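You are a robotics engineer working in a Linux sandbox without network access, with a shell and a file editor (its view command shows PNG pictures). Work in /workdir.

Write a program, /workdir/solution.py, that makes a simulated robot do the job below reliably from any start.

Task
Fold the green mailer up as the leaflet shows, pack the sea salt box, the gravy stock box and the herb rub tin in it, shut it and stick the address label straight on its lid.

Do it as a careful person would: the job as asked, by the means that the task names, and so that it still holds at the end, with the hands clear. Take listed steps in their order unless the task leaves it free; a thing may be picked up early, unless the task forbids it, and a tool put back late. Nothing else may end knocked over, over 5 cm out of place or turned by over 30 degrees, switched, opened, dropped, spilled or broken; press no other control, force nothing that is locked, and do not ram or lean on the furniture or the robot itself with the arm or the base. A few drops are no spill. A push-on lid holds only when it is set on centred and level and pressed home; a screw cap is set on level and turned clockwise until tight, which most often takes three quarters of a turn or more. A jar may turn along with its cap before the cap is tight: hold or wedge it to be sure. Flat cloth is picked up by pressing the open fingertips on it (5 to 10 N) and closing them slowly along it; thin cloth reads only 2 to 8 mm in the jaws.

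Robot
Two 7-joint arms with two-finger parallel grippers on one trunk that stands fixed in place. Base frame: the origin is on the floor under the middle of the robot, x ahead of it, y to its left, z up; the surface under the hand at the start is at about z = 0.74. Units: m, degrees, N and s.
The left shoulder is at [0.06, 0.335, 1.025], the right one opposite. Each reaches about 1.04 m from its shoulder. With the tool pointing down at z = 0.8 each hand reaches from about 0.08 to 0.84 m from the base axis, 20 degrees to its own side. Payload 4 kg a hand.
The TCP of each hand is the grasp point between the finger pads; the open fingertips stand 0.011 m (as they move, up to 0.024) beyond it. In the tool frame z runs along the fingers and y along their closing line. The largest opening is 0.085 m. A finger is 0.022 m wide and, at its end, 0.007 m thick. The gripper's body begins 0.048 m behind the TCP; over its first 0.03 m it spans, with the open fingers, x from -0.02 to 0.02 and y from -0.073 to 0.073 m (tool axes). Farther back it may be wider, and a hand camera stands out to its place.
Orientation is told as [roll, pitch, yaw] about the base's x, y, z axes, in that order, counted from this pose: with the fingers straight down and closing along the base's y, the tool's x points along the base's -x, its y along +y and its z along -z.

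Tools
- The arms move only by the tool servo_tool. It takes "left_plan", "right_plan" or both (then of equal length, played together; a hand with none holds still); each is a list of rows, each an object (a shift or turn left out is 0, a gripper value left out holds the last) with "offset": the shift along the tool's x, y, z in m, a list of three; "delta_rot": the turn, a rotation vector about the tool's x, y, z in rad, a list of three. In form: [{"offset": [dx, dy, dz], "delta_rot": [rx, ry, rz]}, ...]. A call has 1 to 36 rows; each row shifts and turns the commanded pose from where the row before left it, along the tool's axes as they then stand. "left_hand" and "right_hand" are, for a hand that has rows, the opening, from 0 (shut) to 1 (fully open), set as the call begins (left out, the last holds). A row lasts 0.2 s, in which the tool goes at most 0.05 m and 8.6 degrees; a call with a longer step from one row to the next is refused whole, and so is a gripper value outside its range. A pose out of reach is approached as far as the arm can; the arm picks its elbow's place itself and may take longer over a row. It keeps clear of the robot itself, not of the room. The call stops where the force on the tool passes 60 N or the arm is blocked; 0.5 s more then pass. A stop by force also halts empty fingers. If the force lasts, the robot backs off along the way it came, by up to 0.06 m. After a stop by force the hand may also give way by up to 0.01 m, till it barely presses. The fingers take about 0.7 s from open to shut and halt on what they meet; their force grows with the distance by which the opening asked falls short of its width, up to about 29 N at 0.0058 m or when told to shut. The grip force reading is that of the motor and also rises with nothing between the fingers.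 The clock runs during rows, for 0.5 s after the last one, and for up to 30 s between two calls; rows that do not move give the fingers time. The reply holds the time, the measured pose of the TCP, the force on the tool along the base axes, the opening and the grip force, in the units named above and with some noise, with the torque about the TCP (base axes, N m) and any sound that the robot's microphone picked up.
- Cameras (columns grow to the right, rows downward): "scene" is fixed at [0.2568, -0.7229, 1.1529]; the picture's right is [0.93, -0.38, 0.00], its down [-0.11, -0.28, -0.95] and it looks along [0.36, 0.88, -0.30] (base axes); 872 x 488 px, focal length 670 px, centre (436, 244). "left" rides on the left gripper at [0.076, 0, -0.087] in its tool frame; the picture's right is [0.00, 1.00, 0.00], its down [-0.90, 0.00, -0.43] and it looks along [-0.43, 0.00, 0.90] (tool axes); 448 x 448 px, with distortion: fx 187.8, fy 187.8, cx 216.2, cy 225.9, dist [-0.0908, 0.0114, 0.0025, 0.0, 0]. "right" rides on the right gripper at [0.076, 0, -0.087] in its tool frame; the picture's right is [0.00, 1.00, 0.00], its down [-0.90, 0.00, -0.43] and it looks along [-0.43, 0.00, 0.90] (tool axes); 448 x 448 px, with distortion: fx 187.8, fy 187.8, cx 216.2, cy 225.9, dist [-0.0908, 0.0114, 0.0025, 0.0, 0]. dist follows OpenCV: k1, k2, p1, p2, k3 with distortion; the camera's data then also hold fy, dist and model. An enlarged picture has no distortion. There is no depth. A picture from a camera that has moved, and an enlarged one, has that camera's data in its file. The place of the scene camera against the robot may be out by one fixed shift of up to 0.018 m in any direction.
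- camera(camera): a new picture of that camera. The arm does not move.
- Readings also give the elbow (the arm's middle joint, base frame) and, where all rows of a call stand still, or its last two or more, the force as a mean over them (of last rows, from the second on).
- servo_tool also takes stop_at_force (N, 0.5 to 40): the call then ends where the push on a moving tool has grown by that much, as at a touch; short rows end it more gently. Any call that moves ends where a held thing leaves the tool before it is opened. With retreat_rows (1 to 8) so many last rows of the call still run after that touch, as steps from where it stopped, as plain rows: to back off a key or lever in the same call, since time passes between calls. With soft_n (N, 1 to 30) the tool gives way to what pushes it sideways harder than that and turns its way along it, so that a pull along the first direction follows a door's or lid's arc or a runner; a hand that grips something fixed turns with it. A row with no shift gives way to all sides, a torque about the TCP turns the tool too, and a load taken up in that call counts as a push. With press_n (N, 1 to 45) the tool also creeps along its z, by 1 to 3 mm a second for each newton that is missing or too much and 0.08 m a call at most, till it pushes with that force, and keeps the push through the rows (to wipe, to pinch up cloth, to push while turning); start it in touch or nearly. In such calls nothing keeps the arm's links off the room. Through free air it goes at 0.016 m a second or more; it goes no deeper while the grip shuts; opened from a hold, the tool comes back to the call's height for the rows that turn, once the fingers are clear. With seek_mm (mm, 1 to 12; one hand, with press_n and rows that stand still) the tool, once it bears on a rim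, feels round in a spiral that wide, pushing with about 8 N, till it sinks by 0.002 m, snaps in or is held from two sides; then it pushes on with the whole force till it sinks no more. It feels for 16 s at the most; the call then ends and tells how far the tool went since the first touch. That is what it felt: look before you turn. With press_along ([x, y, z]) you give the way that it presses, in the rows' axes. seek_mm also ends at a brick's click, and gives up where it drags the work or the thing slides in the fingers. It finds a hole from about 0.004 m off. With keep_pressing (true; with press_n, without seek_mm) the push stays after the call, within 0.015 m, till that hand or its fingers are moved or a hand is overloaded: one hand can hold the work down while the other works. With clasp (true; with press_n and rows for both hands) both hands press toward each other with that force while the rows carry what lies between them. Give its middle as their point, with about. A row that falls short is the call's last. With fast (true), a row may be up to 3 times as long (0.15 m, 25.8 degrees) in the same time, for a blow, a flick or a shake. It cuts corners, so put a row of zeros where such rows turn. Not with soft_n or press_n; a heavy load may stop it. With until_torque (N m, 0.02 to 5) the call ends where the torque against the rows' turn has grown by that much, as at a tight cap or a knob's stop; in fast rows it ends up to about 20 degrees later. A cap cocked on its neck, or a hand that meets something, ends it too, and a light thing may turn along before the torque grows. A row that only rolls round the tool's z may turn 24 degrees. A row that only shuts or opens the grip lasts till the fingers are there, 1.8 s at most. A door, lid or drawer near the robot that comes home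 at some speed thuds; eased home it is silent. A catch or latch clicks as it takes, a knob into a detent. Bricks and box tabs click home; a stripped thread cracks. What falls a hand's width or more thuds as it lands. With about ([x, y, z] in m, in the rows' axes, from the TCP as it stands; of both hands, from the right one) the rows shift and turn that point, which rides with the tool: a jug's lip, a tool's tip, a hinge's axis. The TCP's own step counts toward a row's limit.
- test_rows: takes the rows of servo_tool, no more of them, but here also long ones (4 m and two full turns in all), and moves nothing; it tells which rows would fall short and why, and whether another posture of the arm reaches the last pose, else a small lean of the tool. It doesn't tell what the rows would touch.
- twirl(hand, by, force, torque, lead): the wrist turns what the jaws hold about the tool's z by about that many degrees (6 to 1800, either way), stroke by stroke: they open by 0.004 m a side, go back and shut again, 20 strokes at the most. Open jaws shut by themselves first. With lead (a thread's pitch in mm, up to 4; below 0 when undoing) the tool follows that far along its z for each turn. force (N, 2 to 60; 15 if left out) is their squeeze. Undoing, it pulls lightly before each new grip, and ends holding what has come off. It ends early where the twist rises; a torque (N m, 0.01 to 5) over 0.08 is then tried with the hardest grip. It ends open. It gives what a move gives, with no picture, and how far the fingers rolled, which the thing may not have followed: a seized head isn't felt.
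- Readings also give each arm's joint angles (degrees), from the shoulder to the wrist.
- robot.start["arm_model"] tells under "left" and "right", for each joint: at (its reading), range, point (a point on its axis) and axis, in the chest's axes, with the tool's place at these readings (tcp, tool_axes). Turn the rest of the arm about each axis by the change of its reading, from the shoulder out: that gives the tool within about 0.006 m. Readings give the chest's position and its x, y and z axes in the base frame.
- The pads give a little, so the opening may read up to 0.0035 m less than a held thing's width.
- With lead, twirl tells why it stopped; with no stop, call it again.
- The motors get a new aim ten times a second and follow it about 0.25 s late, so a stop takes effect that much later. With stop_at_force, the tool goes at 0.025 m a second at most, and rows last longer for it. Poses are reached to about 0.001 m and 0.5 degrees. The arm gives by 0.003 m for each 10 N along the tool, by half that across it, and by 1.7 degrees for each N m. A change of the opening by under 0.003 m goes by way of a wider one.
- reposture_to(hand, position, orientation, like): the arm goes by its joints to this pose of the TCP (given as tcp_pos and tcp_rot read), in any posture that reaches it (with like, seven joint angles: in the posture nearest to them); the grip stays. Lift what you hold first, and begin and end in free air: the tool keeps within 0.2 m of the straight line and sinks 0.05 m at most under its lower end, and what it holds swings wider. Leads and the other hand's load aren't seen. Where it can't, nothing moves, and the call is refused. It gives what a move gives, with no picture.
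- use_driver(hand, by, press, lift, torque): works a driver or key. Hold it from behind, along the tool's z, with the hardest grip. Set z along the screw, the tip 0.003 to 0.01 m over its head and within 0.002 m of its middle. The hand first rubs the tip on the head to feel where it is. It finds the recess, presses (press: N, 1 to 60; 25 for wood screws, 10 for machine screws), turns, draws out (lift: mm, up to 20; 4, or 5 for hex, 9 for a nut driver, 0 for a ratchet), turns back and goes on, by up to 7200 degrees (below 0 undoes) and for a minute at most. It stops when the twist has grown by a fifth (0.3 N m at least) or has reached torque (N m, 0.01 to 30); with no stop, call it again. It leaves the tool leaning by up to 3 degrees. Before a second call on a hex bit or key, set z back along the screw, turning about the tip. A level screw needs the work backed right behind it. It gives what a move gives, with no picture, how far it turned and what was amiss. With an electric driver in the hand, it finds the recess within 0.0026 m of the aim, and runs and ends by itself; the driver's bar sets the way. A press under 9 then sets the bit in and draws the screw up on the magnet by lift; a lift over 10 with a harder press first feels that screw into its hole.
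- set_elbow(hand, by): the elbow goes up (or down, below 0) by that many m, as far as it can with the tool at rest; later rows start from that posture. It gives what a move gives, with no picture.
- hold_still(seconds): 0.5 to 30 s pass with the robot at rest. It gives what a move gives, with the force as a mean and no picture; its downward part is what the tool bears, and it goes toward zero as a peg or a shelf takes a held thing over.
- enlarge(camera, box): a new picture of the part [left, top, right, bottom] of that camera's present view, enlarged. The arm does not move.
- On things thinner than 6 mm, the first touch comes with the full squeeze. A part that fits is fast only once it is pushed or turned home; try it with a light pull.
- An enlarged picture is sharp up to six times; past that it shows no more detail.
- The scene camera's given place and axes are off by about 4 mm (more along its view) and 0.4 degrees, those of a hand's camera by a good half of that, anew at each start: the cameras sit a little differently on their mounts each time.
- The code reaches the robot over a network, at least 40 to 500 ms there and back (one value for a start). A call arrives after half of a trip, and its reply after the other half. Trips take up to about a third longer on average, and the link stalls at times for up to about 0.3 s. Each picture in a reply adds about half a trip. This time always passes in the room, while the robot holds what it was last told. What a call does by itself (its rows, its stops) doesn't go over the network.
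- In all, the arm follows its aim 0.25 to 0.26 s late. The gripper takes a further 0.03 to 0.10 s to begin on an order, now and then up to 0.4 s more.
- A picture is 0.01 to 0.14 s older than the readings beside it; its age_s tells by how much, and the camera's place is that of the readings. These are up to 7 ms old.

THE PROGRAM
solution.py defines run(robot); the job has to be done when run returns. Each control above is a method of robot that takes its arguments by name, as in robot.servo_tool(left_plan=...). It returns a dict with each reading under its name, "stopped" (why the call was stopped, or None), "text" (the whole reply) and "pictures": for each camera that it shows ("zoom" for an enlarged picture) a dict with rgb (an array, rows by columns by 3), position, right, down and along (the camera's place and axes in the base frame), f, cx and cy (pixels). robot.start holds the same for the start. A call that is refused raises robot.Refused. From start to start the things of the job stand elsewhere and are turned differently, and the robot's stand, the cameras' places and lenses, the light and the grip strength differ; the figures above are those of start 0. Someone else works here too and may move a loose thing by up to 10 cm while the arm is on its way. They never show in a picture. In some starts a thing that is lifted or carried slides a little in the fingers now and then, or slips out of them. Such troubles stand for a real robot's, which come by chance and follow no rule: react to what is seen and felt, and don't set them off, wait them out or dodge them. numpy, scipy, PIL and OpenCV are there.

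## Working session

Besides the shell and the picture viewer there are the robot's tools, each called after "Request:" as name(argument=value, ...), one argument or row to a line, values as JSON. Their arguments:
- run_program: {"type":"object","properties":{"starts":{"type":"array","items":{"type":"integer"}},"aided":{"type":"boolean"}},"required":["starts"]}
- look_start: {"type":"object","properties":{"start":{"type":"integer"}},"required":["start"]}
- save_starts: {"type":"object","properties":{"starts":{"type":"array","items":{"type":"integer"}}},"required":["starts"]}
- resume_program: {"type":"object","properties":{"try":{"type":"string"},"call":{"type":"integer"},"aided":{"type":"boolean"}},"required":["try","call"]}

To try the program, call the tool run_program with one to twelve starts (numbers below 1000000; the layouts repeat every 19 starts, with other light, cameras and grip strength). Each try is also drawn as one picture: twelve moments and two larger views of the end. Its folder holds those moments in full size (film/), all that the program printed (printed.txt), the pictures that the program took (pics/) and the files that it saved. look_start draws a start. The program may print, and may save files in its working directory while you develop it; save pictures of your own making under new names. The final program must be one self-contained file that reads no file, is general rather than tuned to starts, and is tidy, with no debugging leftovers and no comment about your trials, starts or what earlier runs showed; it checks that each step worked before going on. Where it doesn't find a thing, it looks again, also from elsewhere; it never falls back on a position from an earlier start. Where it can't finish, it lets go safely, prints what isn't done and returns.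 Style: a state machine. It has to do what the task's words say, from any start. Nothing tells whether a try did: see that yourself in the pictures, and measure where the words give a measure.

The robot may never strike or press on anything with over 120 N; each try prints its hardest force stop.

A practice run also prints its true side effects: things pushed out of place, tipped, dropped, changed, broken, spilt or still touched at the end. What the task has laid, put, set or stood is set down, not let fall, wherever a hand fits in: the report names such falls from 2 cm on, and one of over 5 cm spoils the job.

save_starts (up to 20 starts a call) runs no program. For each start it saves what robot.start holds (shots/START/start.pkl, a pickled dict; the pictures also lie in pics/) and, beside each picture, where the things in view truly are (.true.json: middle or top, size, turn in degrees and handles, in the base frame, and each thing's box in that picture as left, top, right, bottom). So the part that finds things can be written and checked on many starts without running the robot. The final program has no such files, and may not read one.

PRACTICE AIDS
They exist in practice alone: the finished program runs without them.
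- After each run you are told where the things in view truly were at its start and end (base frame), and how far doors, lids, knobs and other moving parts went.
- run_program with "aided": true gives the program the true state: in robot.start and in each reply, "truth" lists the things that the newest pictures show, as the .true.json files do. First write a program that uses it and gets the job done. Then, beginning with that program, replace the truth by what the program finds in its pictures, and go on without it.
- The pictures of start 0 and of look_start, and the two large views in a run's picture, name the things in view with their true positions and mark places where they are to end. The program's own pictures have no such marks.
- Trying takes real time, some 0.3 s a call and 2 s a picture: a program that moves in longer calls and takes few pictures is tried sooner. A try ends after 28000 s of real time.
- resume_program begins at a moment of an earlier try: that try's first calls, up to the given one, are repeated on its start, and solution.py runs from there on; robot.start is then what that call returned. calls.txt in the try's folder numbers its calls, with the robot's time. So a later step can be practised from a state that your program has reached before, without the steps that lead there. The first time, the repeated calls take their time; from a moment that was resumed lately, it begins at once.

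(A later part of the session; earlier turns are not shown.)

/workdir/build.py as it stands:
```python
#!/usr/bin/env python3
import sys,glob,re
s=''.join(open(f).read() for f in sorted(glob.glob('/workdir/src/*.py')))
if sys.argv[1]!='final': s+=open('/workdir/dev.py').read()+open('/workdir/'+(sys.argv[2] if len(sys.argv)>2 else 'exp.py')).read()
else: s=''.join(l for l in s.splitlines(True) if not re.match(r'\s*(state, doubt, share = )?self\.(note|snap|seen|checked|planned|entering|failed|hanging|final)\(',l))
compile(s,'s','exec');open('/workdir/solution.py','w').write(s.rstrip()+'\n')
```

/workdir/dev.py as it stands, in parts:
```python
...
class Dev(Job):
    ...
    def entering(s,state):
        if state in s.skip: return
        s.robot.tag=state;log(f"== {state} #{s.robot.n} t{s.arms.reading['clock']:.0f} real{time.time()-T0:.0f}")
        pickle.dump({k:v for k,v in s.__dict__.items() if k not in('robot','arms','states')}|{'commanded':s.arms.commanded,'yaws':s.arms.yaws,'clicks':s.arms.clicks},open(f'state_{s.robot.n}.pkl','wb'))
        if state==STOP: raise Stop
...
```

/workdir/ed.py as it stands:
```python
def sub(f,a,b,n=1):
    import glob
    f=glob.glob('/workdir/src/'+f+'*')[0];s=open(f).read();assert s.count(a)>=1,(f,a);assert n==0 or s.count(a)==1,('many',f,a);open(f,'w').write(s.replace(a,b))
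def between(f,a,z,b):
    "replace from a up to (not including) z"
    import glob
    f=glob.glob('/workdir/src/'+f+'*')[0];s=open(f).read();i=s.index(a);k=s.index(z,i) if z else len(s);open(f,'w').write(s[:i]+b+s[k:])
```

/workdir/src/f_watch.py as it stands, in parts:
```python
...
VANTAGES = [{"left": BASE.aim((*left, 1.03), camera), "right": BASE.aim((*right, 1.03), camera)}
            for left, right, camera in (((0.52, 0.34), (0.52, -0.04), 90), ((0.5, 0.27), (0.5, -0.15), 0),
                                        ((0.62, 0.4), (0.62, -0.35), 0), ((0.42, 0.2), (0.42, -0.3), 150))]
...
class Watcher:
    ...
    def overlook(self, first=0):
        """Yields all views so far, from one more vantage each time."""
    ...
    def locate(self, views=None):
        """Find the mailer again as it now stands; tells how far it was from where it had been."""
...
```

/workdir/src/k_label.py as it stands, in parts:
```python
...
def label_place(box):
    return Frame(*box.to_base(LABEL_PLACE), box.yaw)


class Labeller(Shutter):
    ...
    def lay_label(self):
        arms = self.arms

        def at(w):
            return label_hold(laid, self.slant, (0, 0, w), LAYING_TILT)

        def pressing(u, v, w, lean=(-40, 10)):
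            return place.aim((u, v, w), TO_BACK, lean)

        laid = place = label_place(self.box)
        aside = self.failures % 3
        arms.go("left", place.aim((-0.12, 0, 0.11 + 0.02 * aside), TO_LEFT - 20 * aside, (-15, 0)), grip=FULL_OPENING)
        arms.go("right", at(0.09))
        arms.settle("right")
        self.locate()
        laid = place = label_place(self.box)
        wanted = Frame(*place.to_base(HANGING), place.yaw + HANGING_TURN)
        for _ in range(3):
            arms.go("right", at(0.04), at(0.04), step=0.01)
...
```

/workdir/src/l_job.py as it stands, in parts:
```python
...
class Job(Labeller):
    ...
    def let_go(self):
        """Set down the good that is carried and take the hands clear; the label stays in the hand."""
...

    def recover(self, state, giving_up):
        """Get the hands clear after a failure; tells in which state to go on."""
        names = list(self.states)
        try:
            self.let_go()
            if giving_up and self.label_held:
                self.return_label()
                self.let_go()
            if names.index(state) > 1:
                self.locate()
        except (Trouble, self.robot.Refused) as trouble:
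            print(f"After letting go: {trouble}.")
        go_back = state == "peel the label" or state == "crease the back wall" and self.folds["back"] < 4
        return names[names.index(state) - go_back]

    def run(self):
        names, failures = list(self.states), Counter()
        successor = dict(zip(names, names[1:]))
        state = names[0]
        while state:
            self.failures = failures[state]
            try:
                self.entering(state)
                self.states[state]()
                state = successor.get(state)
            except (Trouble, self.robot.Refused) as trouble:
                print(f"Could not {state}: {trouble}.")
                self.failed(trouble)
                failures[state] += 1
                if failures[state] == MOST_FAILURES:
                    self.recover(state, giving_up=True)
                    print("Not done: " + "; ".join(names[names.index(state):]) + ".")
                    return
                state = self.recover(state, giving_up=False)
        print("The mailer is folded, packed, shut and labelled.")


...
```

```bash
cd /workdir; python3 - <<'E'
from ed import *
sub('l_','''    def recover(self, state, giving_up):''','''    def regain(self):
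        """Find the mailer again after a failure, if need be from high above."""
        try:
            self.locate()
        except Trouble:
            if self.label_held:
                raise
            views = next(self.overlook(self.failures % len(VANTAGES)))
            self.let_go()
            self.locate(views)

    def recover(self, state, giving_up):''')
sub('l_','''            if names.index(state) > 1:
                self.locate()''','''            if names.index(state) > 1:
                self.regain()''')
sub('l_','''                self.entering(state)
''','''                self.entering(state)
                if self.failures and self.unfolded:
                    self.locate()
''')
sub('k_','''        laid = place = label_place(self.box)
        aside =''','''        if not self.label_held:
            return
        place = label_place(self.box)
        aside =''')
E
grep -n "unfolded\|self.expect(" src/*.py | cut -c1-170; sed -n 75,364p src/h_fold.py
```

```text
src/f_watch.py:36:        self.unfolded = {}      # the angles that creases had before the present step
src/f_watch.py:116:            self.unfolded.setdefault(name, self.folds[name])
src/f_watch.py:127:        rough = vec(*free, *[self.fold_spreads[name] * (name in self.unfolded) for name in CREASES])
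src/f_watch.py:134:            for name, before in self.unfolded.items():
src/f_watch.py:144:        self.box, self.unfolded = frame_of(state), {}
src/f_watch.py:159:            self.unfolded.pop(name, None)
src/h_fold.py:295:        self.expect({"back": (45, 8), "lid": (3, 4), f"{hand} wing": (3, 4), "tuck": (0, 2)})
src/h_fold.py:307:        self.expect({"front": (35, 8)})
src/h_fold.py:314:        self.expect({wall: (90, 6), f"left {wall} ear": (-30, 8), f"right {wall} ear": (-30, 8)})
src/h_fold.py:330:                self.expect({ear: (85, 4)} | ({wall: (78, 8)} if self.fold_spreads[wall] else {}))
src/h_fold.py:339:                self.expect({"back": (89, 4)})
src/h_fold.py:348:        self.expect({f"{hand} wall": (50, 10), f"{hand} top": (45, 10), f"{hand} inner": (15, 10)})
src/h_fold.py:358:        self.expect({f"{hand} wall": (55, 10), f"{hand} top": (45, 10), f"{hand} inner": (65, 15)})
src/j_shut.py:110:        self.expect({"tuck": (55, 5), "lid": (90 - self.folds["back"], 4), "left wing": (87, 6), "right wing": (87, 6)})
src/j_shut.py:153:        self.expect({"lid": (90, 3), "back": (90, 2), "tuck": (88, 2), "left wing": (90, 1), "right wing": (90, 1)})
src/l_job.py:145:                if self.failures and self.unfolded:
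        for force in (5.5, 7, 8):
            squeeze = 0.004
            arms.go(hand, at(0, -0.007, -1, 0.004, 0.0017), at(0, squeeze, -1, 0.004, 0.0017),
                    *[at(0, squeeze, -1, 0.004, 0.0003)] * 4, step=0.004)
            for _ in range(4):
                self.note(f"pushed {squeeze:.4f}")
                if push() > force - 1 or squeeze > 0.013:
                    break
                squeeze += min(0.004, (force - push()) / 1400)
                arms.go(hand, *[at(0, squeeze, -1, 0.004, 0.0003)] * 4)
            firm = squeeze + 0.0015
            arms.go(hand, at(low, firm, -1, 0.004, 0), at(low, firm, tilt, 0.004, 0),
                    at(low + 1, firm, tilt, -0.004, finger=1), at(low + 1, firm, 0, -0.005, finger=1),
                    *[at(low + 2, squeeze, 0, 0)] * 4, step=0.008)
            self.note("handed")
            if push() > 1.5:
                return at, squeeze
            arms.go(hand, at(low + 2, -0.01, 0, 0), at(0, -0.01, -1, 0.004, -0.005), step=0.015, grip=opening)
        raise Trouble("the card's edge could not be caught")

    def lift_back(self, hand):
        """Crease the back wall: catch the far edge of a wing and swing it upright."""
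        arms, side = self.arms, SIDE[hand]
        near, far = np.array(WING_EDGE) * (side, 1, 1)
        at, squeeze = self.catch_edge(hand, BACK, near + 0.15 * (far - near), near + 0.6 * (far - near), 25, 0.06)

        def rising(a, squeeze):
            return at(a, squeeze, np.interp(a, [15, 45], [0, 25]), np.interp(a, [10, 20], [0, 0.003]))

        arms.go(hand, *[rising(a, np.interp(a, [25, 60], [squeeze, 0.002])) for a in sweep(12, 96, 4)], step=0.015)
        self.note("raised")
        arms.go(hand, *[rising(a, -0.001) for a in sweep(96, 32, 8)], step=0.025, grip=arms.opening(hand) + 0.003)

    def before_front(self, a, radius, depth, lean):
        point = FRONT.swing((0.055, -HALF_WIDTH - radius, 0), a)
        return self.box.aim(point, TO_FRONT, (15, -lean), fingertips(0, -PAD_HALF_WIDTH) - vec(0, 0, depth))

    def behind_back(self, a, u, radius, lean):
        point = BACK.swing((u, HALF_WIDTH + radius, 0), a)
        return self.box.aim(point, TO_BACK, (lean, 0), fingertips(0, -PAD_HALF_WIDTH))

    def go_round(self, hand, v, camera, grip=0.0):
        """Take a hand round its own side of the mailer, to the front or to the back."""
        box, side = self.box, SIDE[hand]
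        now = self.arms.aim(hand, fingertips())
        u0, v0, w0 = box.to_local(now.point)
        out = now._replace(point=box.to_base((max(0.23, side * u0) * side, v0, max(w0, 0.11))))
        self.arms.go(hand, now._replace(point=box.to_base((u0, v0, max(w0, 0.05)))), out,
                     box.aim((side * 0.23, v, 0.11), camera), grip=grip)

    def lift_front(self):
        """Crease the front wall, whose edge stands out over the table's."""
        arms, at = self.arms, self.before_front
        self.go_round("right", -0.12, TO_FRONT)
        self.travel({"right": at(0, WALL + 0.008, 0.012, 20)}, 0.05)
        arms.go("right", at(0, WALL - 0.004, 0.012, 20), step=0.004)
        arms.go("right", *[at(a, WALL - np.interp(a, [15, 40], [0.004, 0.001]), 0.012, 20) for a in sweep(5, 75, 5)], step=0.008)
        self.note("raised")
        arms.go("right", *[at(a, WALL + 0.002, 0.012, 20) for a in sweep(75, 22, 10)], step=0.015)

    def set_front(self):
        at = self.before_front
        if np.linalg.norm(self.arms.tip("right") - at(22, WALL, 0.012, 20).point) > 0.05:
            self.go_round("right", -0.15, TO_FRONT)
            self.travel({"right": at(22, WALL + 0.01, 0.012, 20)}, 0.05)
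        self.arms.go("right", *[at(a, WALL, 0.012, np.interp(a, [40, 100], [20, 5])) for a in sweep(22, 90, 6)], step=0.015)
        self.overfold("right", FRONT, lambda a: at(a, 0.064, 0, 5), 92, 155)
        self.arms.shift("right", self.box.axes @ vec(0, -0.07, 0.02), step=0.02)

    def set_back(self):
        arms, box = self.arms, self.box
        self.go_round("right", 0.2, TO_BACK)
        tip = fingertips(0, -PAD_HALF_WIDTH) - vec(0, 0, 0.018)

        def on_wing(a, clear=0.0):
            return box.aim(BACK.swing((0.106, 0.234 + clear, 0), a), TO_BACK - 18, (27, -6), tip)

        arms.go("right", on_wing(22, 0.03), on_wing(25, 0.004), *[on_wing(a, -0.001) for a in sweep(30, 92, 5)], step=0.02)
        at = self.behind_back
        arms.go("right", at(97, 0.09, 0.155, 20), at(106, 0.05, 0.15, 10), at(112, 0.02, 0.11, 0), at(116, 0.02, 0.065, 0), step=0.02)
        self.overfold("right", BACK, lambda a: at(a, 0.02, 0.065, 0), 116, 161)
        arms.shift("right", box.axes @ vec(0.02, 0.14, 0.01), step=0.02)

    def overfold(self, hand, crease, behind, start, goal):
        """Press a wall far past upright, so that it springs back to about upright, and let it up."""
        arms = self.arms
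        goal += 4 * min(self.failures, 2)
        asked, more = start, goal - start
        for _ in range(6):
            arms.go(hand, *[behind(a) for a in sweep(asked, asked + more, 4)[1:]], *[behind(asked + more)] * 4, step=0.01)
            asked += more
            reached = crease.angle_of(self.box.to_local(arms.tip(hand, behind(asked).tip)))
            self.note(f"asked {asked:.0f} reached {reached:.0f}", [hand])
            more = min(goal + 1 - reached, 6)
            if more < 2 or np.linalg.norm(arms.force(hand)) > 33:
                break
        arms.go(hand, *[behind(a) for a in sweep(asked, 108, 8)], step=0.015)

    def fold_ear(self, hand, end):
        """Push an ear in, low down, till it nearly lies on its wall; `end` is 1 at the back, -1 in front."""
        box, side = self.box, SIDE[hand]
        radius = 0.046 if end > 0 else 0.042

        def at(a, radius=radius, w=0.016):
            normal = vec(sin(a), cos(a))
            gap = HINGE_W + np.abs(normal) @ (0.0045, PAD_HALF_WIDTH)
            u, v = vec(EAR_HINGE, HALF_WIDTH + 0.002) + radius * vec(cos(a), -sin(a)) + gap * normal
            return box.aim((side * u, end * v, w), TO_FRONT, (side * 48, end * np.interp(a, [-30, 0, 90, 170], [10, 0, 0, -16])))

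        self.arms.go(hand, *[at(-30)._replace(point=box.to_base((side * u, end * 0.125, w))) for u, w in ((0.185, 0.08), (0.12, 0.016))])
        self.arms.go(hand, *[at(a) for a in sweep(-30, 170, 12)], step=0.012)
        self.note("pushed", [hand])
        self.arms.go(hand, *[at(a) for a in sweep(170, 80, 15)], step=0.015)
        self.arms.shift(hand, box.axes @ vec(side * 0.08, 0, 0.05))

    def lift_side(self, hand):
        """Crease a side wall: catch its free edge and swing it up against the ears."""
        arms, side = self.arms, SIDE[hand]
        crease, end = Crease(side * HALF_LENGTH, 0), HALF_LENGTH + WALL + WALL_TOP + INNER_WALL
        at, squeeze = self.catch_edge(hand, crease, vec(side * end, 0, 0), vec(side * (end + TAB), -0.031, 0), 25, 0.06)
        arms.go(hand, *[at(a, np.interp(a, [20, 55, 100], [squeeze, 0.003, 0.006]), 0, 0) for a in sweep(12, 100, 4)], step=0.015)
        self.note("raised", [hand])

        def on_top(a, radius, lean):
            """The fingers on the inner wall, which is bent over the top crease by that angle."""
            u, w = vec(HALF_LENGTH, WALL + HINGE_W) + radius * vec(-sin(a), cos(a)) + HINGE_W * vec(cos(a), sin(a))
            return self.box.aim((side * u, -0.015, w), OUTWARD[hand], (side * lean, 0), fingertips(arms.opening(hand), -PAD_HALF_WIDTH))

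        arms.go(hand, on_top(8, 0.06, 15), *[on_top(a, np.interp(a, [20, 50], [0.05, 0.042]), 30) for a in sweep(20, 115, 12)], step=0.012)
        self.note("creased", [hand])
        arms.go(hand, on_top(80, 0.05, 30), on_top(45, 0.06, 30), on_top(0, 0.065, 30), on_top(-45, 0.09, 20), on_top(-65, 0.13, 10),
                grip=arms.opening(hand) + 0.003, step=0.025)
        self.note("released", [hand])

    def straighten_back(self, hand, goal):
        """Nudge the back wall upright by the lid's wing, so that its ears lie level."""
        arms, box, side = self.arms, self.box, SIDE[hand]

        def at(a, u=0.115):
            return box.aim(BACK.swing((side * u, HALF_WIDTH + 0.15, 0), a), OUTWARD[hand], (side * 20, 25), fingertips(0, y=side * PAD_THICKNESS))

        arms.go(hand, box.aim((side * 0.23, 0, 0.12), OUTWARD[hand], (side * 20, 0)), at(60, 0.23), at(60), grip=0)
        arms.go(hand, *[at(a) for a in sweep(60, goal, 5)], step=0.015)
        self.note("back", [hand])
        arms.go(hand, at(70), at(65, 0.23), box.aim((side * 0.26, 0, 0.1), OUTWARD[hand]))

    def roll_side(self, hand):
        """Roll the inner wall over the ears with one finger while the other keeps the outer wall up."""
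        arms, box, side = self.arms, self.box, SIDE[hand]

        def outer(w, opening, lean=0, gap=0.001):
            tip = fingertips(opening, y=-side * opening / 2)
            return box.aim((side * (HALF_LENGTH + HINGE_W + gap), -0.004, w), TO_FRONT, (side * lean, 0), tip)

        arms.go(hand, outer(0.1, 0.055, 20, 0.15), outer(0.066, 0.055, 40, 0.1), grip=0.055)
        arms.go(hand, outer(0.062, 0.055, 40, 0.05), outer(0.06, 0.055, 40), step=0.012)
        self.note("up", [hand])
        for w, opening, lean in ((0.056, 0.055, 22), (0.05, 0.045, 10), (0.044, 0.035, 0), (0.028, 0.026, 0)):
            arms.go(hand, *[outer(w, opening, lean)] * 2, grip=opening, step=0.006)
            self.note(f"{w}", [hand])
        arms.go(hand, *[outer(0.027, 0.015, gap=0)] * 6, grip=0.0)
        self.note("squeezed", [hand])
        if not 0.007 < arms.opening(hand) < 0.032:
            raise Trouble("the inner wall did not roll in")
        for lean in (0, -9, 10, -10, 12, -12):
            arms.go(hand, *[outer(0.028, arms.opening(hand), lean, 0)] * 3)
            self.note(f"rock{lean}", [hand])
            if arms.clicks >= 2:
                break
        arms.stay(hand, 3, grip=0.03)
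        arms.go(hand, outer(0.035, 0.03, gap=0.008), outer(0.1, 0.03, gap=0.008))
        self.note("done", [hand])

    def withdraw(self, hand):
        """Take a hand up and out to its own side of the mailer."""
        now = self.arms.aim(hand, fingertips())
        u, v, w = self.box.to_local(now.point)
        rest = self.box.aim((SIDE[hand] * 0.24, -0.02, 0.11), TO_FRONT)
        if np.linalg.norm(now.point - rest.point) > 0.02:
            if self.arms.opening(hand) < 0.01 and abs(u) < HALF_LENGTH:
                self.arms.stay(hand, 2, grip=0.03)
            w = max(w, 0.11)
            self.arms.go(hand, now._replace(point=self.box.to_base((u, v, w))),
                         now._replace(point=self.box.to_base((SIDE[hand] * max(0.24, abs(u)), v, w))),
                         rest, grip=self.arms.opening(hand) + 0.003)
        if self.arms.twisted(hand):
            self.change_posture(hand, UPRIGHT)
            self.arms.go(hand, rest)

    def hold_front(self, hand):
        """Pinch the front wall, bring it upright and bear down on it."""
        arms = self.arms

        def at(v, w):
            return self.box.aim((SIDE[hand] * 0.05, v, w), OUTWARD[hand], (SIDE[hand] * 10, 0))

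        if np.linalg.norm(arms.tip(hand) - at(-HALF_WIDTH, 0.045).point) < 0.015 and arms.opening(hand) < 0.008:
            return
        for other in HANDS:
            self.withdraw(other)
        arms.go(hand, self.box.aim((SIDE[hand] * 0.22, -0.07, 0.11), OUTWARD[hand]), at(-0.071, 0.1), grip=0.05)
        if self.locate() > 0.012:
            raise Trouble("the mailer has moved")
        arms.settle(hand)
        arms.go(hand, at(-0.07, 0.05), at(-HALF_WIDTH, 0.047), step=0.015)
        arms.stay(hand, 3, grip=0.0)
        arms.shift(hand, vec(0, 0, -0.007), step=0.004)
        self.note("holding")
        if not 0.001 < arms.opening(hand) < 0.008:
            raise Trouble("the front wall is not in the hand")
        self.fix({"front": 90})
        self.locate()

    def crease_back(self):
        if self.folds["back"] > 25:
            return
        reach = {hand: np.linalg.norm(wrist_of(self.box.aim(WING_EDGE[0] * (side * 1.2, 1, 1), TO_BACK)) - SHOULDER[hand])
                 for hand, side in SIDE.items()}
        hand = "right" if reach["right"] < max(0.7, reach["left"]) else "left"
        self.pin(OTHER[hand], 0.05, -0.028, 20)
        self.expect({"back": (45, 8), "lid": (3, 4), f"{hand} wing": (3, 4), "tuck": (0, 2)})
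        self.lift_back(hand)
        if hand == "left":
            self.go_round("left", 0, TO_LEFT, 0.04)
            self.withdraw("right")
        self.locate()
        self.require("back", 25)

    def crease_front(self):
        if self.folds["front"] > 18:
            return
        self.pin("left", 0.05, 0.005, 20)
        self.expect({"front": (35, 8)})
        self.lift_front()
        self.locate()
        self.require("front", 18)

    def stand_wall(self, wall):
        self.pin("left", 0.218, 0, 25, 26, 0.075)
        self.expect({wall: (90, 6), f"left {wall} ear": (-30, 8), f"right {wall} ear": (-30, 8)})
        self.set_front() if wall == "front" else self.set_back()
        self.go_round("right", 0.12, TO_FRONT)
        self.locate()
        self.require(wall, 86 if wall == "back" and not self.failures else 72, 108)

    def fold_ears(self, hand):
        if hand == "right":
            self.pin("left", 0.218, 0, 25, 26, 0.075)
        else:
            self.hold_front("right")
        ears = {f"{hand} back ear": 1, f"{hand} front ear": -1}
        self.go_round(hand, 0.12, TO_FRONT)
        for ear, end in ears.items():
            if self.folds[ear] < 65:
                wall = "back" if end > 0 else "front"
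                self.expect({ear: (85, 4)} | ({wall: (78, 8)} if self.fold_spreads[wall] else {}))
                self.fold_ear(hand, end)
        self.locate()
        for ear in ears:
            self.require(ear, 65)

    def upright_back(self, hand):
        for goal in (94, 98):
            if self.folds["back"] < 86:
                self.expect({"back": (89, 4)})
                self.straighten_back(hand, goal)
                self.locate()

    def raise_side(self, hand):
        if self.folds[f"{hand} wall"] > 25:
            return
        self.hold_front(OTHER[hand])
        self.upright_back(hand)
        self.expect({f"{hand} wall": (50, 10), f"{hand} top": (45, 10), f"{hand} inner": (15, 10)})
        self.arms.clicks = 0
        self.lift_side(hand)
        self.locate()
        self.require(f"{hand} wall", 25)

    def lock_side(self, hand):
        self.hold_front(OTHER[hand])
        self.upright_back(hand)
        self.withdraw(hand)
        self.expect({f"{hand} wall": (55, 10), f"{hand} top": (45, 10), f"{hand} inner": (65, 15)})
        self.roll_side(hand)
        if self.arms.clicks < 2:
            raise Trouble(f"the tabs of the {hand} side did not click home")
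        self.fix({f"{hand} {part}": angle for part, angle in LOCKED.items()})
        self.withdraw(hand)
        self.locate()
```

```bash
cd /workdir; ./build.py dev && python3 dry.py 3 2>&1 | tail -4 | cut -c1-200; mkdir -p bak/src_083; cp src/* bak/src_083/
```

```text
  File "<string>", line 2245, in run
  File "<string>", line 2056, in lay_label
  File "<string>", line 2046, in at
NameError: cannot access free variable 'laid' where it is not associated with a value in enclosing scope
```

```bash
cd /workdir; python3 - <<'E'
from ed import *
sub('k_','''            return
        place = label_place(self.box)
        aside =''','''            return
        laid = place = label_place(self.box)
        aside =''')
E
./build.py dev && python3 dry.py 3 2>&1 | tail -4 | cut -c1-200; cp src/* bak/src_083/
```

```text
The mailer is folded, packed, shut and labelled.
== find the things #0 t0 real0 == slide the blank to the table's edge #18 t17 real2   plan z0.7400 at [528,33] -89.5 goal [437,85] 12   plan z0.7400 at [437,85] -90.0 goal [437,85] 1 == crease the bac
```

Request:
run_program(
  starts=[272,273,274,275,276,277,278,279,280,281,282,283],
  aided=true,
)

```text
start 272: the program ran to its end; ended at 826 s after 489 calls; force stops 0; side effects: none; picture: runs/083_start272/film.png
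truly, at the start (base frame, m): green mailer middle [0.518, 0.023, 0.741], turned -107.0 degrees; sea salt box middle [0.465, 0.297, 0.749], turned -60.0 degrees; green mailer inside top [0.522, 0.022, 0.743], turned -107.0 degrees; gravy stock box middle [0.795, 0.326, 0.748], turned 29.0 degrees; herb rub tin middle [0.724, 0.207, 0.749], turned -166.0 degrees; address label middle [0.479, -0.437, 0.815], turned -88.0 degrees; green mailer left front ear middle [0.462, 0.166, 0.741], turned to -0.0 degrees (shut 90.0, open 0.0); green mailer left inner wall middle [0.579, 0.228, 0.741], turned to 0.0 degrees (shut 90.0, open 0.0); green mailer left wall top middle [0.568, 0.191, 0.741], turned to 0.0 degrees (shut 90.0, open 0.0); green mailer left outer wall middle [0.557, 0.152, 0.741], turned to -0.0 degrees (shut 90.0, open 0.0); green mailer right wall top middle [0.468, -0.144, 0.741], turned to 0.0 degrees (shut 90.0, open 0.0); green mailer right outer wall middle [0.479, -0.106, 0.741], turned to -0.0 degrees (shut 90.0, open 0.0); green mailer right inner wall middle [0.457, -0.182, 0.741], turned to 0.0 degrees (shut 90.0, open 0.0); green mailer right front ear middle [0.393, -0.066, 0.741], turned to -0.0 degrees (shut 90.0, open 0.0); green mailer right back ear middle [0.573, -0.12, 0.741], turned to 0.0 degrees (shut 90.0, open 0.0); green mailer front wall middle [0.427, 0.05, 0.741], turned to -0.0 degrees (shut 90.0, open 0.0)
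truly, at the end (base frame, m): green mailer middle [0.458, 0.051, 0.741], turned -75.0 degrees; address label middle [0.466, 0.02, 0.814], turned -75.0 degrees; green mailer right wall top middle [0.482, -0.041, 0.815], turned to 84.1 degrees (shut 90.0, open 0.0); green mailer left wall top middle [0.434, 0.143, 0.815], turned to 82.3 degrees (shut 90.0, open 0.0); green mailer right lid wing middle [0.481, -0.033, 0.785], turned to 89.2 degrees (shut 90.0, open 0.0); green mailer right outer wall middle [0.483, -0.045, 0.778], turned to 89.7 degrees (shut 90.0, open 0.0); green mailer right inner wall middle [0.481, -0.038, 0.779], turned to 95.3 degrees (shut 90.0, open 0.0); green mailer left lid wing middle [0.438, 0.136, 0.785], turned to 89.2 degrees (shut 90.0, open 0.0); green mailer left outer wall middle [0.433, 0.146, 0.778], turned to 89.7 degrees (shut 90.0, open 0.0); green mailer left inner wall middle [0.435, 0.139, 0.779], turned to 97.0 degrees (shut 90.0, open 0.0); green mailer lid middle [0.458, 0.051, 0.812], turned to 91.4 degrees (shut 90.0, open 0.0); green mailer back wall middle [0.514, 0.065, 0.778], turned to 91.0 degrees (shut 90.0, open 0.0); green mailer front wall middle [0.4, 0.036, 0.778], turned to 89.2 degrees (shut 90.0, open 0.0); label feeder middle [0.516, -0.436, 0.777], turned -88.0 degrees
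truly, parts that move: green mailer left front ear turns from 90 (shut) to 0 (open) degrees: -0 at the start, -43.5 to 171.6 on the way, 89.5 at the end; green mailer left inner wall turns from 90 (shut) to 0 (open) degrees: 0 at the start, 0 to 111.6 on the way, 97 at the end; green mailer left wall top turns from 90 (shut) to 0 (open) degrees: 0 at the start, -0.5 to 99.7 on the way, 82.3 at the end; green mailer left outer wall turns from 90 (shut) to 0 (open) degrees: -0 at the start, -0 to 90.4 on the way, 89.7 at the end; green mailer right wall top turns from 90 (shut) to 0 (open) degrees: 0 at the start, 0 to 99.5 on the way, 84.1 at the end; green mailer right outer wall turns from 90 (shut) to 0 (open) degrees: -0 at the start, -0 to 90.4 on the way, 89.7 at the end; green mailer right inner wall turns from 90 (shut) to 0 (open) degrees: 0 at the start, 0 to 111.8 on the way, 95.3 at the end; green mailer right front ear turns from 90 (shut) to 0 (open) degrees: -0 at the start, -43.5 to 165.1 on the way, 89.5 at the end
The mailer is folded, packed, shut and labelled.

start 273: the program ran to its end; ended at 937 s after 489 calls; force stops 0; side effects: none; picture: runs/083_start273/film.png
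truly, at the start (base frame, m): green mailer middle [0.537, 0.071, 0.741], turned 154.0 degrees; sea salt box middle [0.46, 0.409, 0.749], turned 14.0 degrees; green mailer inside top [0.536, 0.067, 0.743], turned 154.0 degrees; gravy stock box middle [0.752, 0.367, 0.748], turned 18.0 degrees; herb rub tin middle [0.598, 0.28, 0.749], turned -122.0 degrees; address label middle [0.526, -0.335, 0.815], turned -71.0 degrees; green mailer lid middle [0.454, -0.1, 0.741], turned to -0.0 degrees (shut 90.0, open 0.0); green mailer back wall middle [0.495, -0.015, 0.741], turned to -0.0 degrees (shut 90.0, open 0.0); green mailer right lid wing middle [0.352, -0.049, 0.741], turned to 0.0 degrees (shut 90.0, open 0.0); green mailer tuck flap middle [0.415, -0.181, 0.741], turned to -0.0 degrees (shut 90.0, open 0.0); green mailer right front ear middle [0.47, 0.209, 0.741], turned to -0.0 degrees (shut 90.0, open 0.0); green mailer right back ear middle [0.387, 0.039, 0.741], turned to 0.0 degrees (shut 90.0, open 0.0); green mailer left lid wing middle [0.557, -0.15, 0.741], turned to 0.0 degrees (shut 90.0, open 0.0); green mailer left back ear middle [0.605, -0.067, 0.741], turned to 0.0 degrees (shut 90.0, open 0.0); purple basil sprig middle [0.658, 0.791, 0.789], turned -90.0 degrees; green mailer front wall middle [0.579, 0.156, 0.741], turned to 0.0 degrees (shut 90.0, open 0.0)
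truly, at the end (base frame, m): green mailer middle [0.431, 0.059, 0.741], turned -76.0 degrees; address label middle [0.44, 0.029, 0.814], turned -75.0 degrees; green mailer right wall top middle [0.455, -0.033, 0.815], turned to 90.1 degrees (shut 90.0, open 0.0); green mailer left wall top middle [0.407, 0.151, 0.815], turned to 82.7 degrees (shut 90.0, open 0.0); green mailer right lid wing middle [0.454, -0.025, 0.785], turned to 89.2 degrees (shut 90.0, open 0.0); green mailer right outer wall middle [0.455, -0.036, 0.778], turned to 89.6 degrees (shut 90.0, open 0.0); green mailer right inner wall middle [0.454, -0.03, 0.779], turned to 89.3 degrees (shut 90.0, open 0.0); green mailer left lid wing middle [0.411, 0.142, 0.785], turned to 92.7 degrees (shut 90.0, open 0.0); green mailer left outer wall middle [0.406, 0.154, 0.778], turned to 89.7 degrees (shut 90.0, open 0.0); green mailer left inner wall middle [0.408, 0.147, 0.779], turned to 96.7 degrees (shut 90.0, open 0.0); green mailer lid middle [0.431, 0.059, 0.812], turned to 91.4 degrees (shut 90.0, open 0.0); label feeder middle [0.561, -0.323, 0.777], turned -71.0 degrees; green mailer back wall middle [0.487, 0.074, 0.778], turned to 90.9 degrees (shut 90.0, open 0.0); green mailer front wall middle [0.373, 0.044, 0.778], turned to 89.2 degrees (shut 90.0, open 0.0)
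truly, parts that move: green mailer lid turns from 90 (shut) to 0 (open) degrees: -0 at the start, -20.2 to 91.4 on the way, 91.4 at the end; green mailer back wall turns from 90 (shut) to 0 (open) degrees: -0 at the start, -0 to 162.1 on the way, 90.9 at the end; green mailer right lid wing turns from 90 (shut) to 0 (open) degrees: 0 at the start, 0 to 170.8 on the way, 89.2 at the end; green mailer tuck flap turns from 90 (shut) to 0 (open) degrees: -0 at the start, -0 to 114.9 on the way, 88.4 at the end; green mailer right front ear turns from 90 (shut) to 0 (open) degrees: -0 at the start, -44.3 to 170.6 on the way, 89.5 at the end; green mailer right back ear turns from 90 (shut) to 0 (open) degrees: 0 at the start, -76.1 to 164.2 on the way, 89.5 at the end; green mailer left lid wing turns from 90 (shut) to 0 (open) degrees: 0 at the start, -8.3 to 172 on the way, 92.7 at the end; green mailer left back ear turns from 90 (shut) to 0 (open) degrees: 0 at the start, -76.1 to 164.6 on the way, 89.5 at the end
The mailer is folded, packed, shut and labelled.

start 274: the program ran to its end; ended at 1006 s after 534 calls; force stops 0; side effects: none; picture: runs/083_start274/film.png
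truly, at the start (base frame, m): green mailer middle [0.543, 0.122, 0.741], turned -84.0 degrees; sea salt box middle [0.47, 0.452, 0.749], turned -162.0 degrees; green mailer inside top [0.547, 0.122, 0.743], turned -84.0 degrees; gravy stock box middle [0.641, 0.392, 0.748], turned 119.0 degrees; herb rub tin middle [0.747, 0.399, 0.749], turned 120.0 degrees; address label middle [0.745, -0.177, 0.815], turned -54.0 degrees; green mailer right inner wall middle [0.563, -0.091, 0.741], turned to 0.0 degrees (shut 90.0, open 0.0); green mailer right wall top middle [0.56, -0.052, 0.741], turned to 0.0 degrees (shut 90.0, open 0.0); green mailer right outer wall middle [0.556, -0.012, 0.741], turned to -0.0 degrees (shut 90.0, open 0.0); green mailer right front ear middle [0.461, -0.008, 0.741], turned to -0.0 degrees (shut 90.0, open 0.0); green mailer right back ear middle [0.648, 0.01, 0.741], turned to 0.0 degrees (shut 90.0, open 0.0); green mailer left inner wall middle [0.522, 0.335, 0.741], turned to 0.0 degrees (shut 90.0, open 0.0); label feeder middle [0.775, -0.155, 0.777], turned -54.0 degrees; green mailer front wall middle [0.448, 0.113, 0.741], turned to 0.0 degrees (shut 90.0, open 0.0); green mailer left wall top middle [0.526, 0.296, 0.741], turned to 0.0 degrees (shut 90.0, open 0.0); green mailer right lid wing middle [0.742, 0.026, 0.741], turned to 0.0 degrees (shut 90.0, open 0.0)
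truly, at the end (base frame, m): green mailer middle [0.479, 0.133, 0.741], turned -61.0 degrees; sea salt box middle [0.434, 0.183, 0.766], turned 24.0 degrees; address label middle [0.495, 0.108, 0.814], turned -62.0 degrees; green mailer left wall top middle [0.433, 0.216, 0.815], turned to 87.1 degrees (shut 90.0, open 0.0); green mailer lid middle [0.48, 0.133, 0.812], turned to 91.3 degrees (shut 90.0, open 0.0); green mailer left lid wing middle [0.438, 0.21, 0.785], turned to 89.6 degrees (shut 90.0, open 0.0); green mailer left back ear middle [0.461, 0.231, 0.776], turned to 89.5 degrees (shut 90.0, open 0.0); green mailer left inner wall middle [0.435, 0.213, 0.779], turned to 92.3 degrees (shut 90.0, open 0.0); green mailer left outer wall middle [0.432, 0.219, 0.778], turned to 89.6 degrees (shut 90.0, open 0.0); green mailer back wall middle [0.53, 0.161, 0.778], turned to 91.0 degrees (shut 90.0, open 0.0); green mailer right wall top middle [0.526, 0.049, 0.815], turned to 86.2 degrees (shut 90.0, open 0.0); green mailer tuck flap middle [0.43, 0.105, 0.777], turned to 88.3 degrees (shut 90.0, open 0.0); green mailer front wall middle [0.427, 0.104, 0.778], turned to 88.4 degrees (shut 90.0, open 0.0); green mailer right front ear middle [0.496, 0.033, 0.777], turned to 89.5 degrees (shut 90.0, open 0.0); green mailer right outer wall middle [0.527, 0.047, 0.778], turned to 89.6 degrees (shut 90.0, open 0.0); green mailer right lid wing middle [0.523, 0.057, 0.785], turned to 89.2 degrees (shut 90.0, open 0.0)
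truly, parts that move: green mailer right inner wall turns from 90 (shut) to 0 (open) degrees: 0 at the start, 0 to 109.1 on the way, 93.3 at the end; green mailer right wall top turns from 90 (shut) to 0 (open) degrees: 0 at the start, 0 to 99.9 on the way, 86.2 at the end; green mailer right outer wall turns from 90 (shut) to 0 (open) degrees: -0 at the start, -0 to 90.3 on the way, 89.6 at the end; green mailer right front ear turns from 90 (shut) to 0 (open) degrees: -0 at the start, -37.4 to 164.9 on the way, 89.5 at the end; green mailer right back ear turns from 90 (shut) to 0 (open) degrees: 0 at the start, -74.5 to 166.7 on the way, 89.5 at the end; green mailer left inner wall turns from 90 (shut) to 0 (open) degrees: 0 at the start, 0 to 103.2 on the way, 92.3 at the end; green mailer front wall turns from 90 (shut) to 0 (open) degrees: 0 at the start, 0 to 151.8 on the way, 88.4 at the end; green mailer left wall top turns from 90 (shut) to 0 (open) degrees: 0 at the start, -0.5 to 99.9 on the way, 87.1 at the end
Could not pack the sea salt box: the sea salt box slipped out of the hand.
The mailer is folded, packed, shut and labelled.

start 275: the program ran to its end; ended at 780 s after 465 calls; force stops 0; side effects: none; picture: runs/083_start275/film.png
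truly, at the start (base frame, m): green mailer middle [0.529, 0.019, 0.741], turned -128.0 degrees; sea salt box middle [0.426, 0.298, 0.749], turned 66.0 degrees; green mailer inside top [0.532, 0.017, 0.743], turned -128.0 degrees; gravy stock box middle [0.422, 0.401, 0.748], turned -75.0 degrees; herb rub tin middle [0.573, 0.435, 0.749], turned -144.0 degrees; address label middle [0.471, -0.339, 0.815], turned -102.0 degrees; green mailer right back ear middle [0.527, -0.135, 0.741], turned to 0.0 degrees (shut 90.0, open 0.0); green mailer right outer wall middle [0.445, -0.087, 0.741], turned to -0.0 degrees (shut 90.0, open 0.0); green mailer right lid wing middle [0.606, -0.188, 0.741], turned to 0.0 degrees (shut 90.0, open 0.0); green mailer back wall middle [0.604, -0.04, 0.741], turned to -0.0 degrees (shut 90.0, open 0.0); green mailer right wall top middle [0.42, -0.118, 0.741], turned to 0.0 degrees (shut 90.0, open 0.0); green mailer right inner wall middle [0.396, -0.149, 0.741], turned to 0.0 degrees (shut 90.0, open 0.0); green mailer lid middle [0.677, -0.099, 0.741], turned to -0.0 degrees (shut 90.0, open 0.0); green mailer right front ear middle [0.379, -0.018, 0.741], turned to -0.0 degrees (shut 90.0, open 0.0); label feeder middle [0.508, -0.346, 0.777], turned -102.0 degrees; green mailer front wall middle [0.454, 0.078, 0.741], turned to 0.0 degrees (shut 90.0, open 0.0)
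truly, at the end (base frame, m): green mailer middle [0.437, 0.052, 0.741], turned -89.0 degrees; address label middle [0.441, 0.02, 0.814], turned -87.0 degrees; green mailer right wall top middle [0.439, -0.043, 0.814], turned to 91.6 degrees (shut 90.0, open 0.0); green mailer left wall top middle [0.435, 0.148, 0.815], turned to 83.9 degrees (shut 90.0, open 0.0); green mailer right lid wing middle [0.441, -0.035, 0.785], turned to 89.2 degrees (shut 90.0, open 0.0); green mailer right outer wall middle [0.439, -0.046, 0.778], turned to 89.6 degrees (shut 90.0, open 0.0); green mailer right inner wall middle [0.439, -0.039, 0.778], turned to 87.9 degrees (shut 90.0, open 0.0); green mailer left lid wing middle [0.437, 0.14, 0.785], turned to 89.2 degrees (shut 90.0, open 0.0); green mailer left outer wall middle [0.435, 0.151, 0.778], turned to 89.7 degrees (shut 90.0, open 0.0); green mailer left inner wall middle [0.435, 0.144, 0.779], turned to 95.5 degrees (shut 90.0, open 0.0); green mailer lid middle [0.438, 0.052, 0.812], turned to 91.3 degrees (shut 90.0, open 0.0); label feeder middle [0.508, -0.346, 0.777], turned -102.0 degrees; green mailer back wall middle [0.496, 0.054, 0.778], turned to 91.0 degrees (shut 90.0, open 0.0); green mailer front wall middle [0.378, 0.051, 0.778], turned to 89.2 degrees (shut 90.0, open 0.0)
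truly, parts that move: green mailer right back ear turns from 90 (shut) to 0 (open) degrees: 0 at the start, -76.1 to 163.9 on the way, 89.5 at the end; green mailer right outer wall turns from 90 (shut) to 0 (open) degrees: -0 at the start, -0 to 90.3 on the way, 89.6 at the end; green mailer right lid wing turns from 90 (shut) to 0 (open) degrees: 0 at the start, 0 to 171.3 on the way, 89.2 at the end; green mailer back wall turns from 90 (shut) to 0 (open) degrees: -0 at the start, -0 to 162.2 on the way, 91 at the end; green mailer right wall top turns from 90 (shut) to 0 (open) degrees: 0 at the start, 0 to 99.8 on the way, 91.6 at the end; green mailer right inner wall turns from 90 (shut) to 0 (open) degrees: 0 at the start, 0 to 110.4 on the way, 87.9 at the end; green mailer lid turns from 90 (shut) to 0 (open) degrees: -0 at the start, -18.9 to 91.3 on the way, 91.3 at the end; green mailer right front ear turns from 90 (shut) to 0 (open) degrees: -0 at the start, -40.1 to 169.5 on the way, 89.5 at the end
The mailer is folded, packed, shut and labelled.

start 276: the program ran to its end; ended at 746 s after 476 calls; force stops 0; side effects: none; picture: runs/083_start276/film.png
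truly, at the start (base frame, m): green mailer middle [0.435, 0.092, 0.741], turned -123.0 degrees; sea salt box middle [0.599, 0.389, 0.749], turned 16.0 degrees; green mailer inside top [0.439, 0.09, 0.743], turned -123.0 degrees; gravy stock box middle [0.679, 0.233, 0.748], turned -37.0 degrees; herb rub tin middle [0.44, 0.379, 0.749], turned 61.0 degrees; address label middle [0.499, -0.379, 0.815], turned -67.0 degrees; green mailer right back ear middle [0.447, -0.061, 0.741], turned to 0.0 degrees (shut 90.0, open 0.0); green mailer right lid wing middle [0.53, -0.107, 0.741], turned to 0.0 degrees (shut 90.0, open 0.0); green mailer right outer wall middle [0.361, -0.02, 0.741], turned to -0.0 degrees (shut 90.0, open 0.0); green mailer right wall top middle [0.339, -0.053, 0.741], turned to 0.0 degrees (shut 90.0, open 0.0); green mailer right inner wall middle [0.317, -0.086, 0.741], turned to 0.0 degrees (shut 90.0, open 0.0); green mailer back wall middle [0.515, 0.04, 0.741], turned to -0.0 degrees (shut 90.0, open 0.0); green mailer left front ear middle [0.424, 0.246, 0.741], turned to -0.0 degrees (shut 90.0, open 0.0); green mailer lid middle [0.593, -0.012, 0.741], turned to -0.0 degrees (shut 90.0, open 0.0); green mailer left inner wall middle [0.553, 0.271, 0.741], turned to 0.0 degrees (shut 90.0, open 0.0); green mailer left wall top middle [0.532, 0.238, 0.741], turned to 0.0 degrees (shut 90.0, open 0.0)
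truly, at the end (base frame, m): green mailer middle [0.39, 0.046, 0.741], turned -60.0 degrees; address label middle [0.404, 0.019, 0.814], turned -62.0 degrees; green mailer right wall top middle [0.437, -0.037, 0.815], turned to 82.5 degrees (shut 90.0, open 0.0); green mailer right lid wing middle [0.434, -0.029, 0.785], turned to 89.2 degrees (shut 90.0, open 0.0); green mailer right outer wall middle [0.438, -0.04, 0.778], turned to 89.7 degrees (shut 90.0, open 0.0); green mailer right inner wall middle [0.435, -0.034, 0.779], turned to 96.9 degrees (shut 90.0, open 0.0); green mailer left wall top middle [0.343, 0.129, 0.815], turned to 81.1 degrees (shut 90.0, open 0.0); green mailer lid middle [0.39, 0.046, 0.812], turned to 91.3 degrees (shut 90.0, open 0.0); green mailer left lid wing middle [0.348, 0.122, 0.785], turned to 89.2 degrees (shut 90.0, open 0.0); green mailer back wall middle [0.44, 0.075, 0.778], turned to 91.0 degrees (shut 90.0, open 0.0); green mailer left inner wall middle [0.345, 0.125, 0.78], turned to 98.3 degrees (shut 90.0, open 0.0); green mailer left outer wall middle [0.341, 0.131, 0.778], turned to 89.7 degrees (shut 90.0, open 0.0); label feeder middle [0.533, -0.364, 0.777], turned -67.0 degrees; green mailer front wall middle [0.338, 0.016, 0.778], turned to 89.2 degrees (shut 90.0, open 0.0); green mailer tuck flap middle [0.341, 0.018, 0.777], turned to 88.4 degrees (shut 90.0, open 0.0)
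truly, parts that move: green mailer right back ear turns from 90 (shut) to 0 (open) degrees: 0 at the start, -76.5 to 166.5 on the way, 89.9 at the end; green mailer right lid wing turns from 90 (shut) to 0 (open) degrees: 0 at the start, 0 to 170.7 on the way, 89.2 at the end; green mailer right outer wall turns from 90 (shut) to 0 (open) degrees: -0 at the start, -0 to 90.5 on the way, 89.7 at the end; green mailer right wall top turns from 90 (shut) to 0 (open) degrees: 0 at the start, 0 to 99.2 on the way, 82.5 at the end; green mailer right inner wall turns from 90 (shut) to 0 (open) degrees: 0 at the start, 0 to 119.1 on the way, 96.9 at the end; green mailer back wall turns from 90 (shut) to 0 (open) degrees: -0 at the start, -0 to 162.3 on the way, 91 at the end; green mailer left front ear turns from 90 (shut) to 0 (open) degrees: -0 at the start, -42.4 to 172 on the way, 89.5 at the end; green mailer lid turns from 90 (shut) to 0 (open) degrees: -0 at the start, -19.7 to 91.3 on the way, 91.3 at the end
The mailer is folded, packed, shut and labelled.

start 277: the program ran to its end; ended at 812 s after 482 calls; force stops 0; side effects: none; picture: runs/083_start277/film.png
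truly, at the start (base frame, m): green mailer middle [0.465, -0.044, 0.741], turned -71.0 degrees; sea salt box middle [0.469, 0.341, 0.749], turned 151.0 degrees; green mailer inside top [0.469, -0.043, 0.743], turned -71.0 degrees; gravy stock box middle [0.677, 0.326, 0.748], turned 53.0 degrees; herb rub tin middle [0.627, 0.22, 0.749], turned -37.0 degrees; address label middle [0.649, -0.318, 0.815], turned -121.0 degrees; green mailer left inner wall middle [0.396, 0.159, 0.741], turned to 0.0 degrees (shut 90.0, open 0.0); green mailer left back ear middle [0.515, 0.101, 0.741], turned to 0.0 degrees (shut 90.0, open 0.0); green mailer left wall top middle [0.409, 0.122, 0.741], turned to 0.0 degrees (shut 90.0, open 0.0); green mailer left lid wing middle [0.608, 0.125, 0.741], turned to 0.0 degrees (shut 90.0, open 0.0); green mailer left outer wall middle [0.422, 0.084, 0.741], turned to -0.0 degrees (shut 90.0, open 0.0); green mailer right outer wall middle [0.509, -0.172, 0.741], turned to -0.0 degrees (shut 90.0, open 0.0); green mailer right back ear middle [0.593, -0.129, 0.741], turned to 0.0 degrees (shut 90.0, open 0.0); green mailer right wall top middle [0.522, -0.21, 0.741], turned to 0.0 degrees (shut 90.0, open 0.0); green mailer back wall middle [0.556, -0.013, 0.741], turned to -0.0 degrees (shut 90.0, open 0.0); green mailer right inner wall middle [0.534, -0.247, 0.741], turned to 0.0 degrees (shut 90.0, open 0.0)
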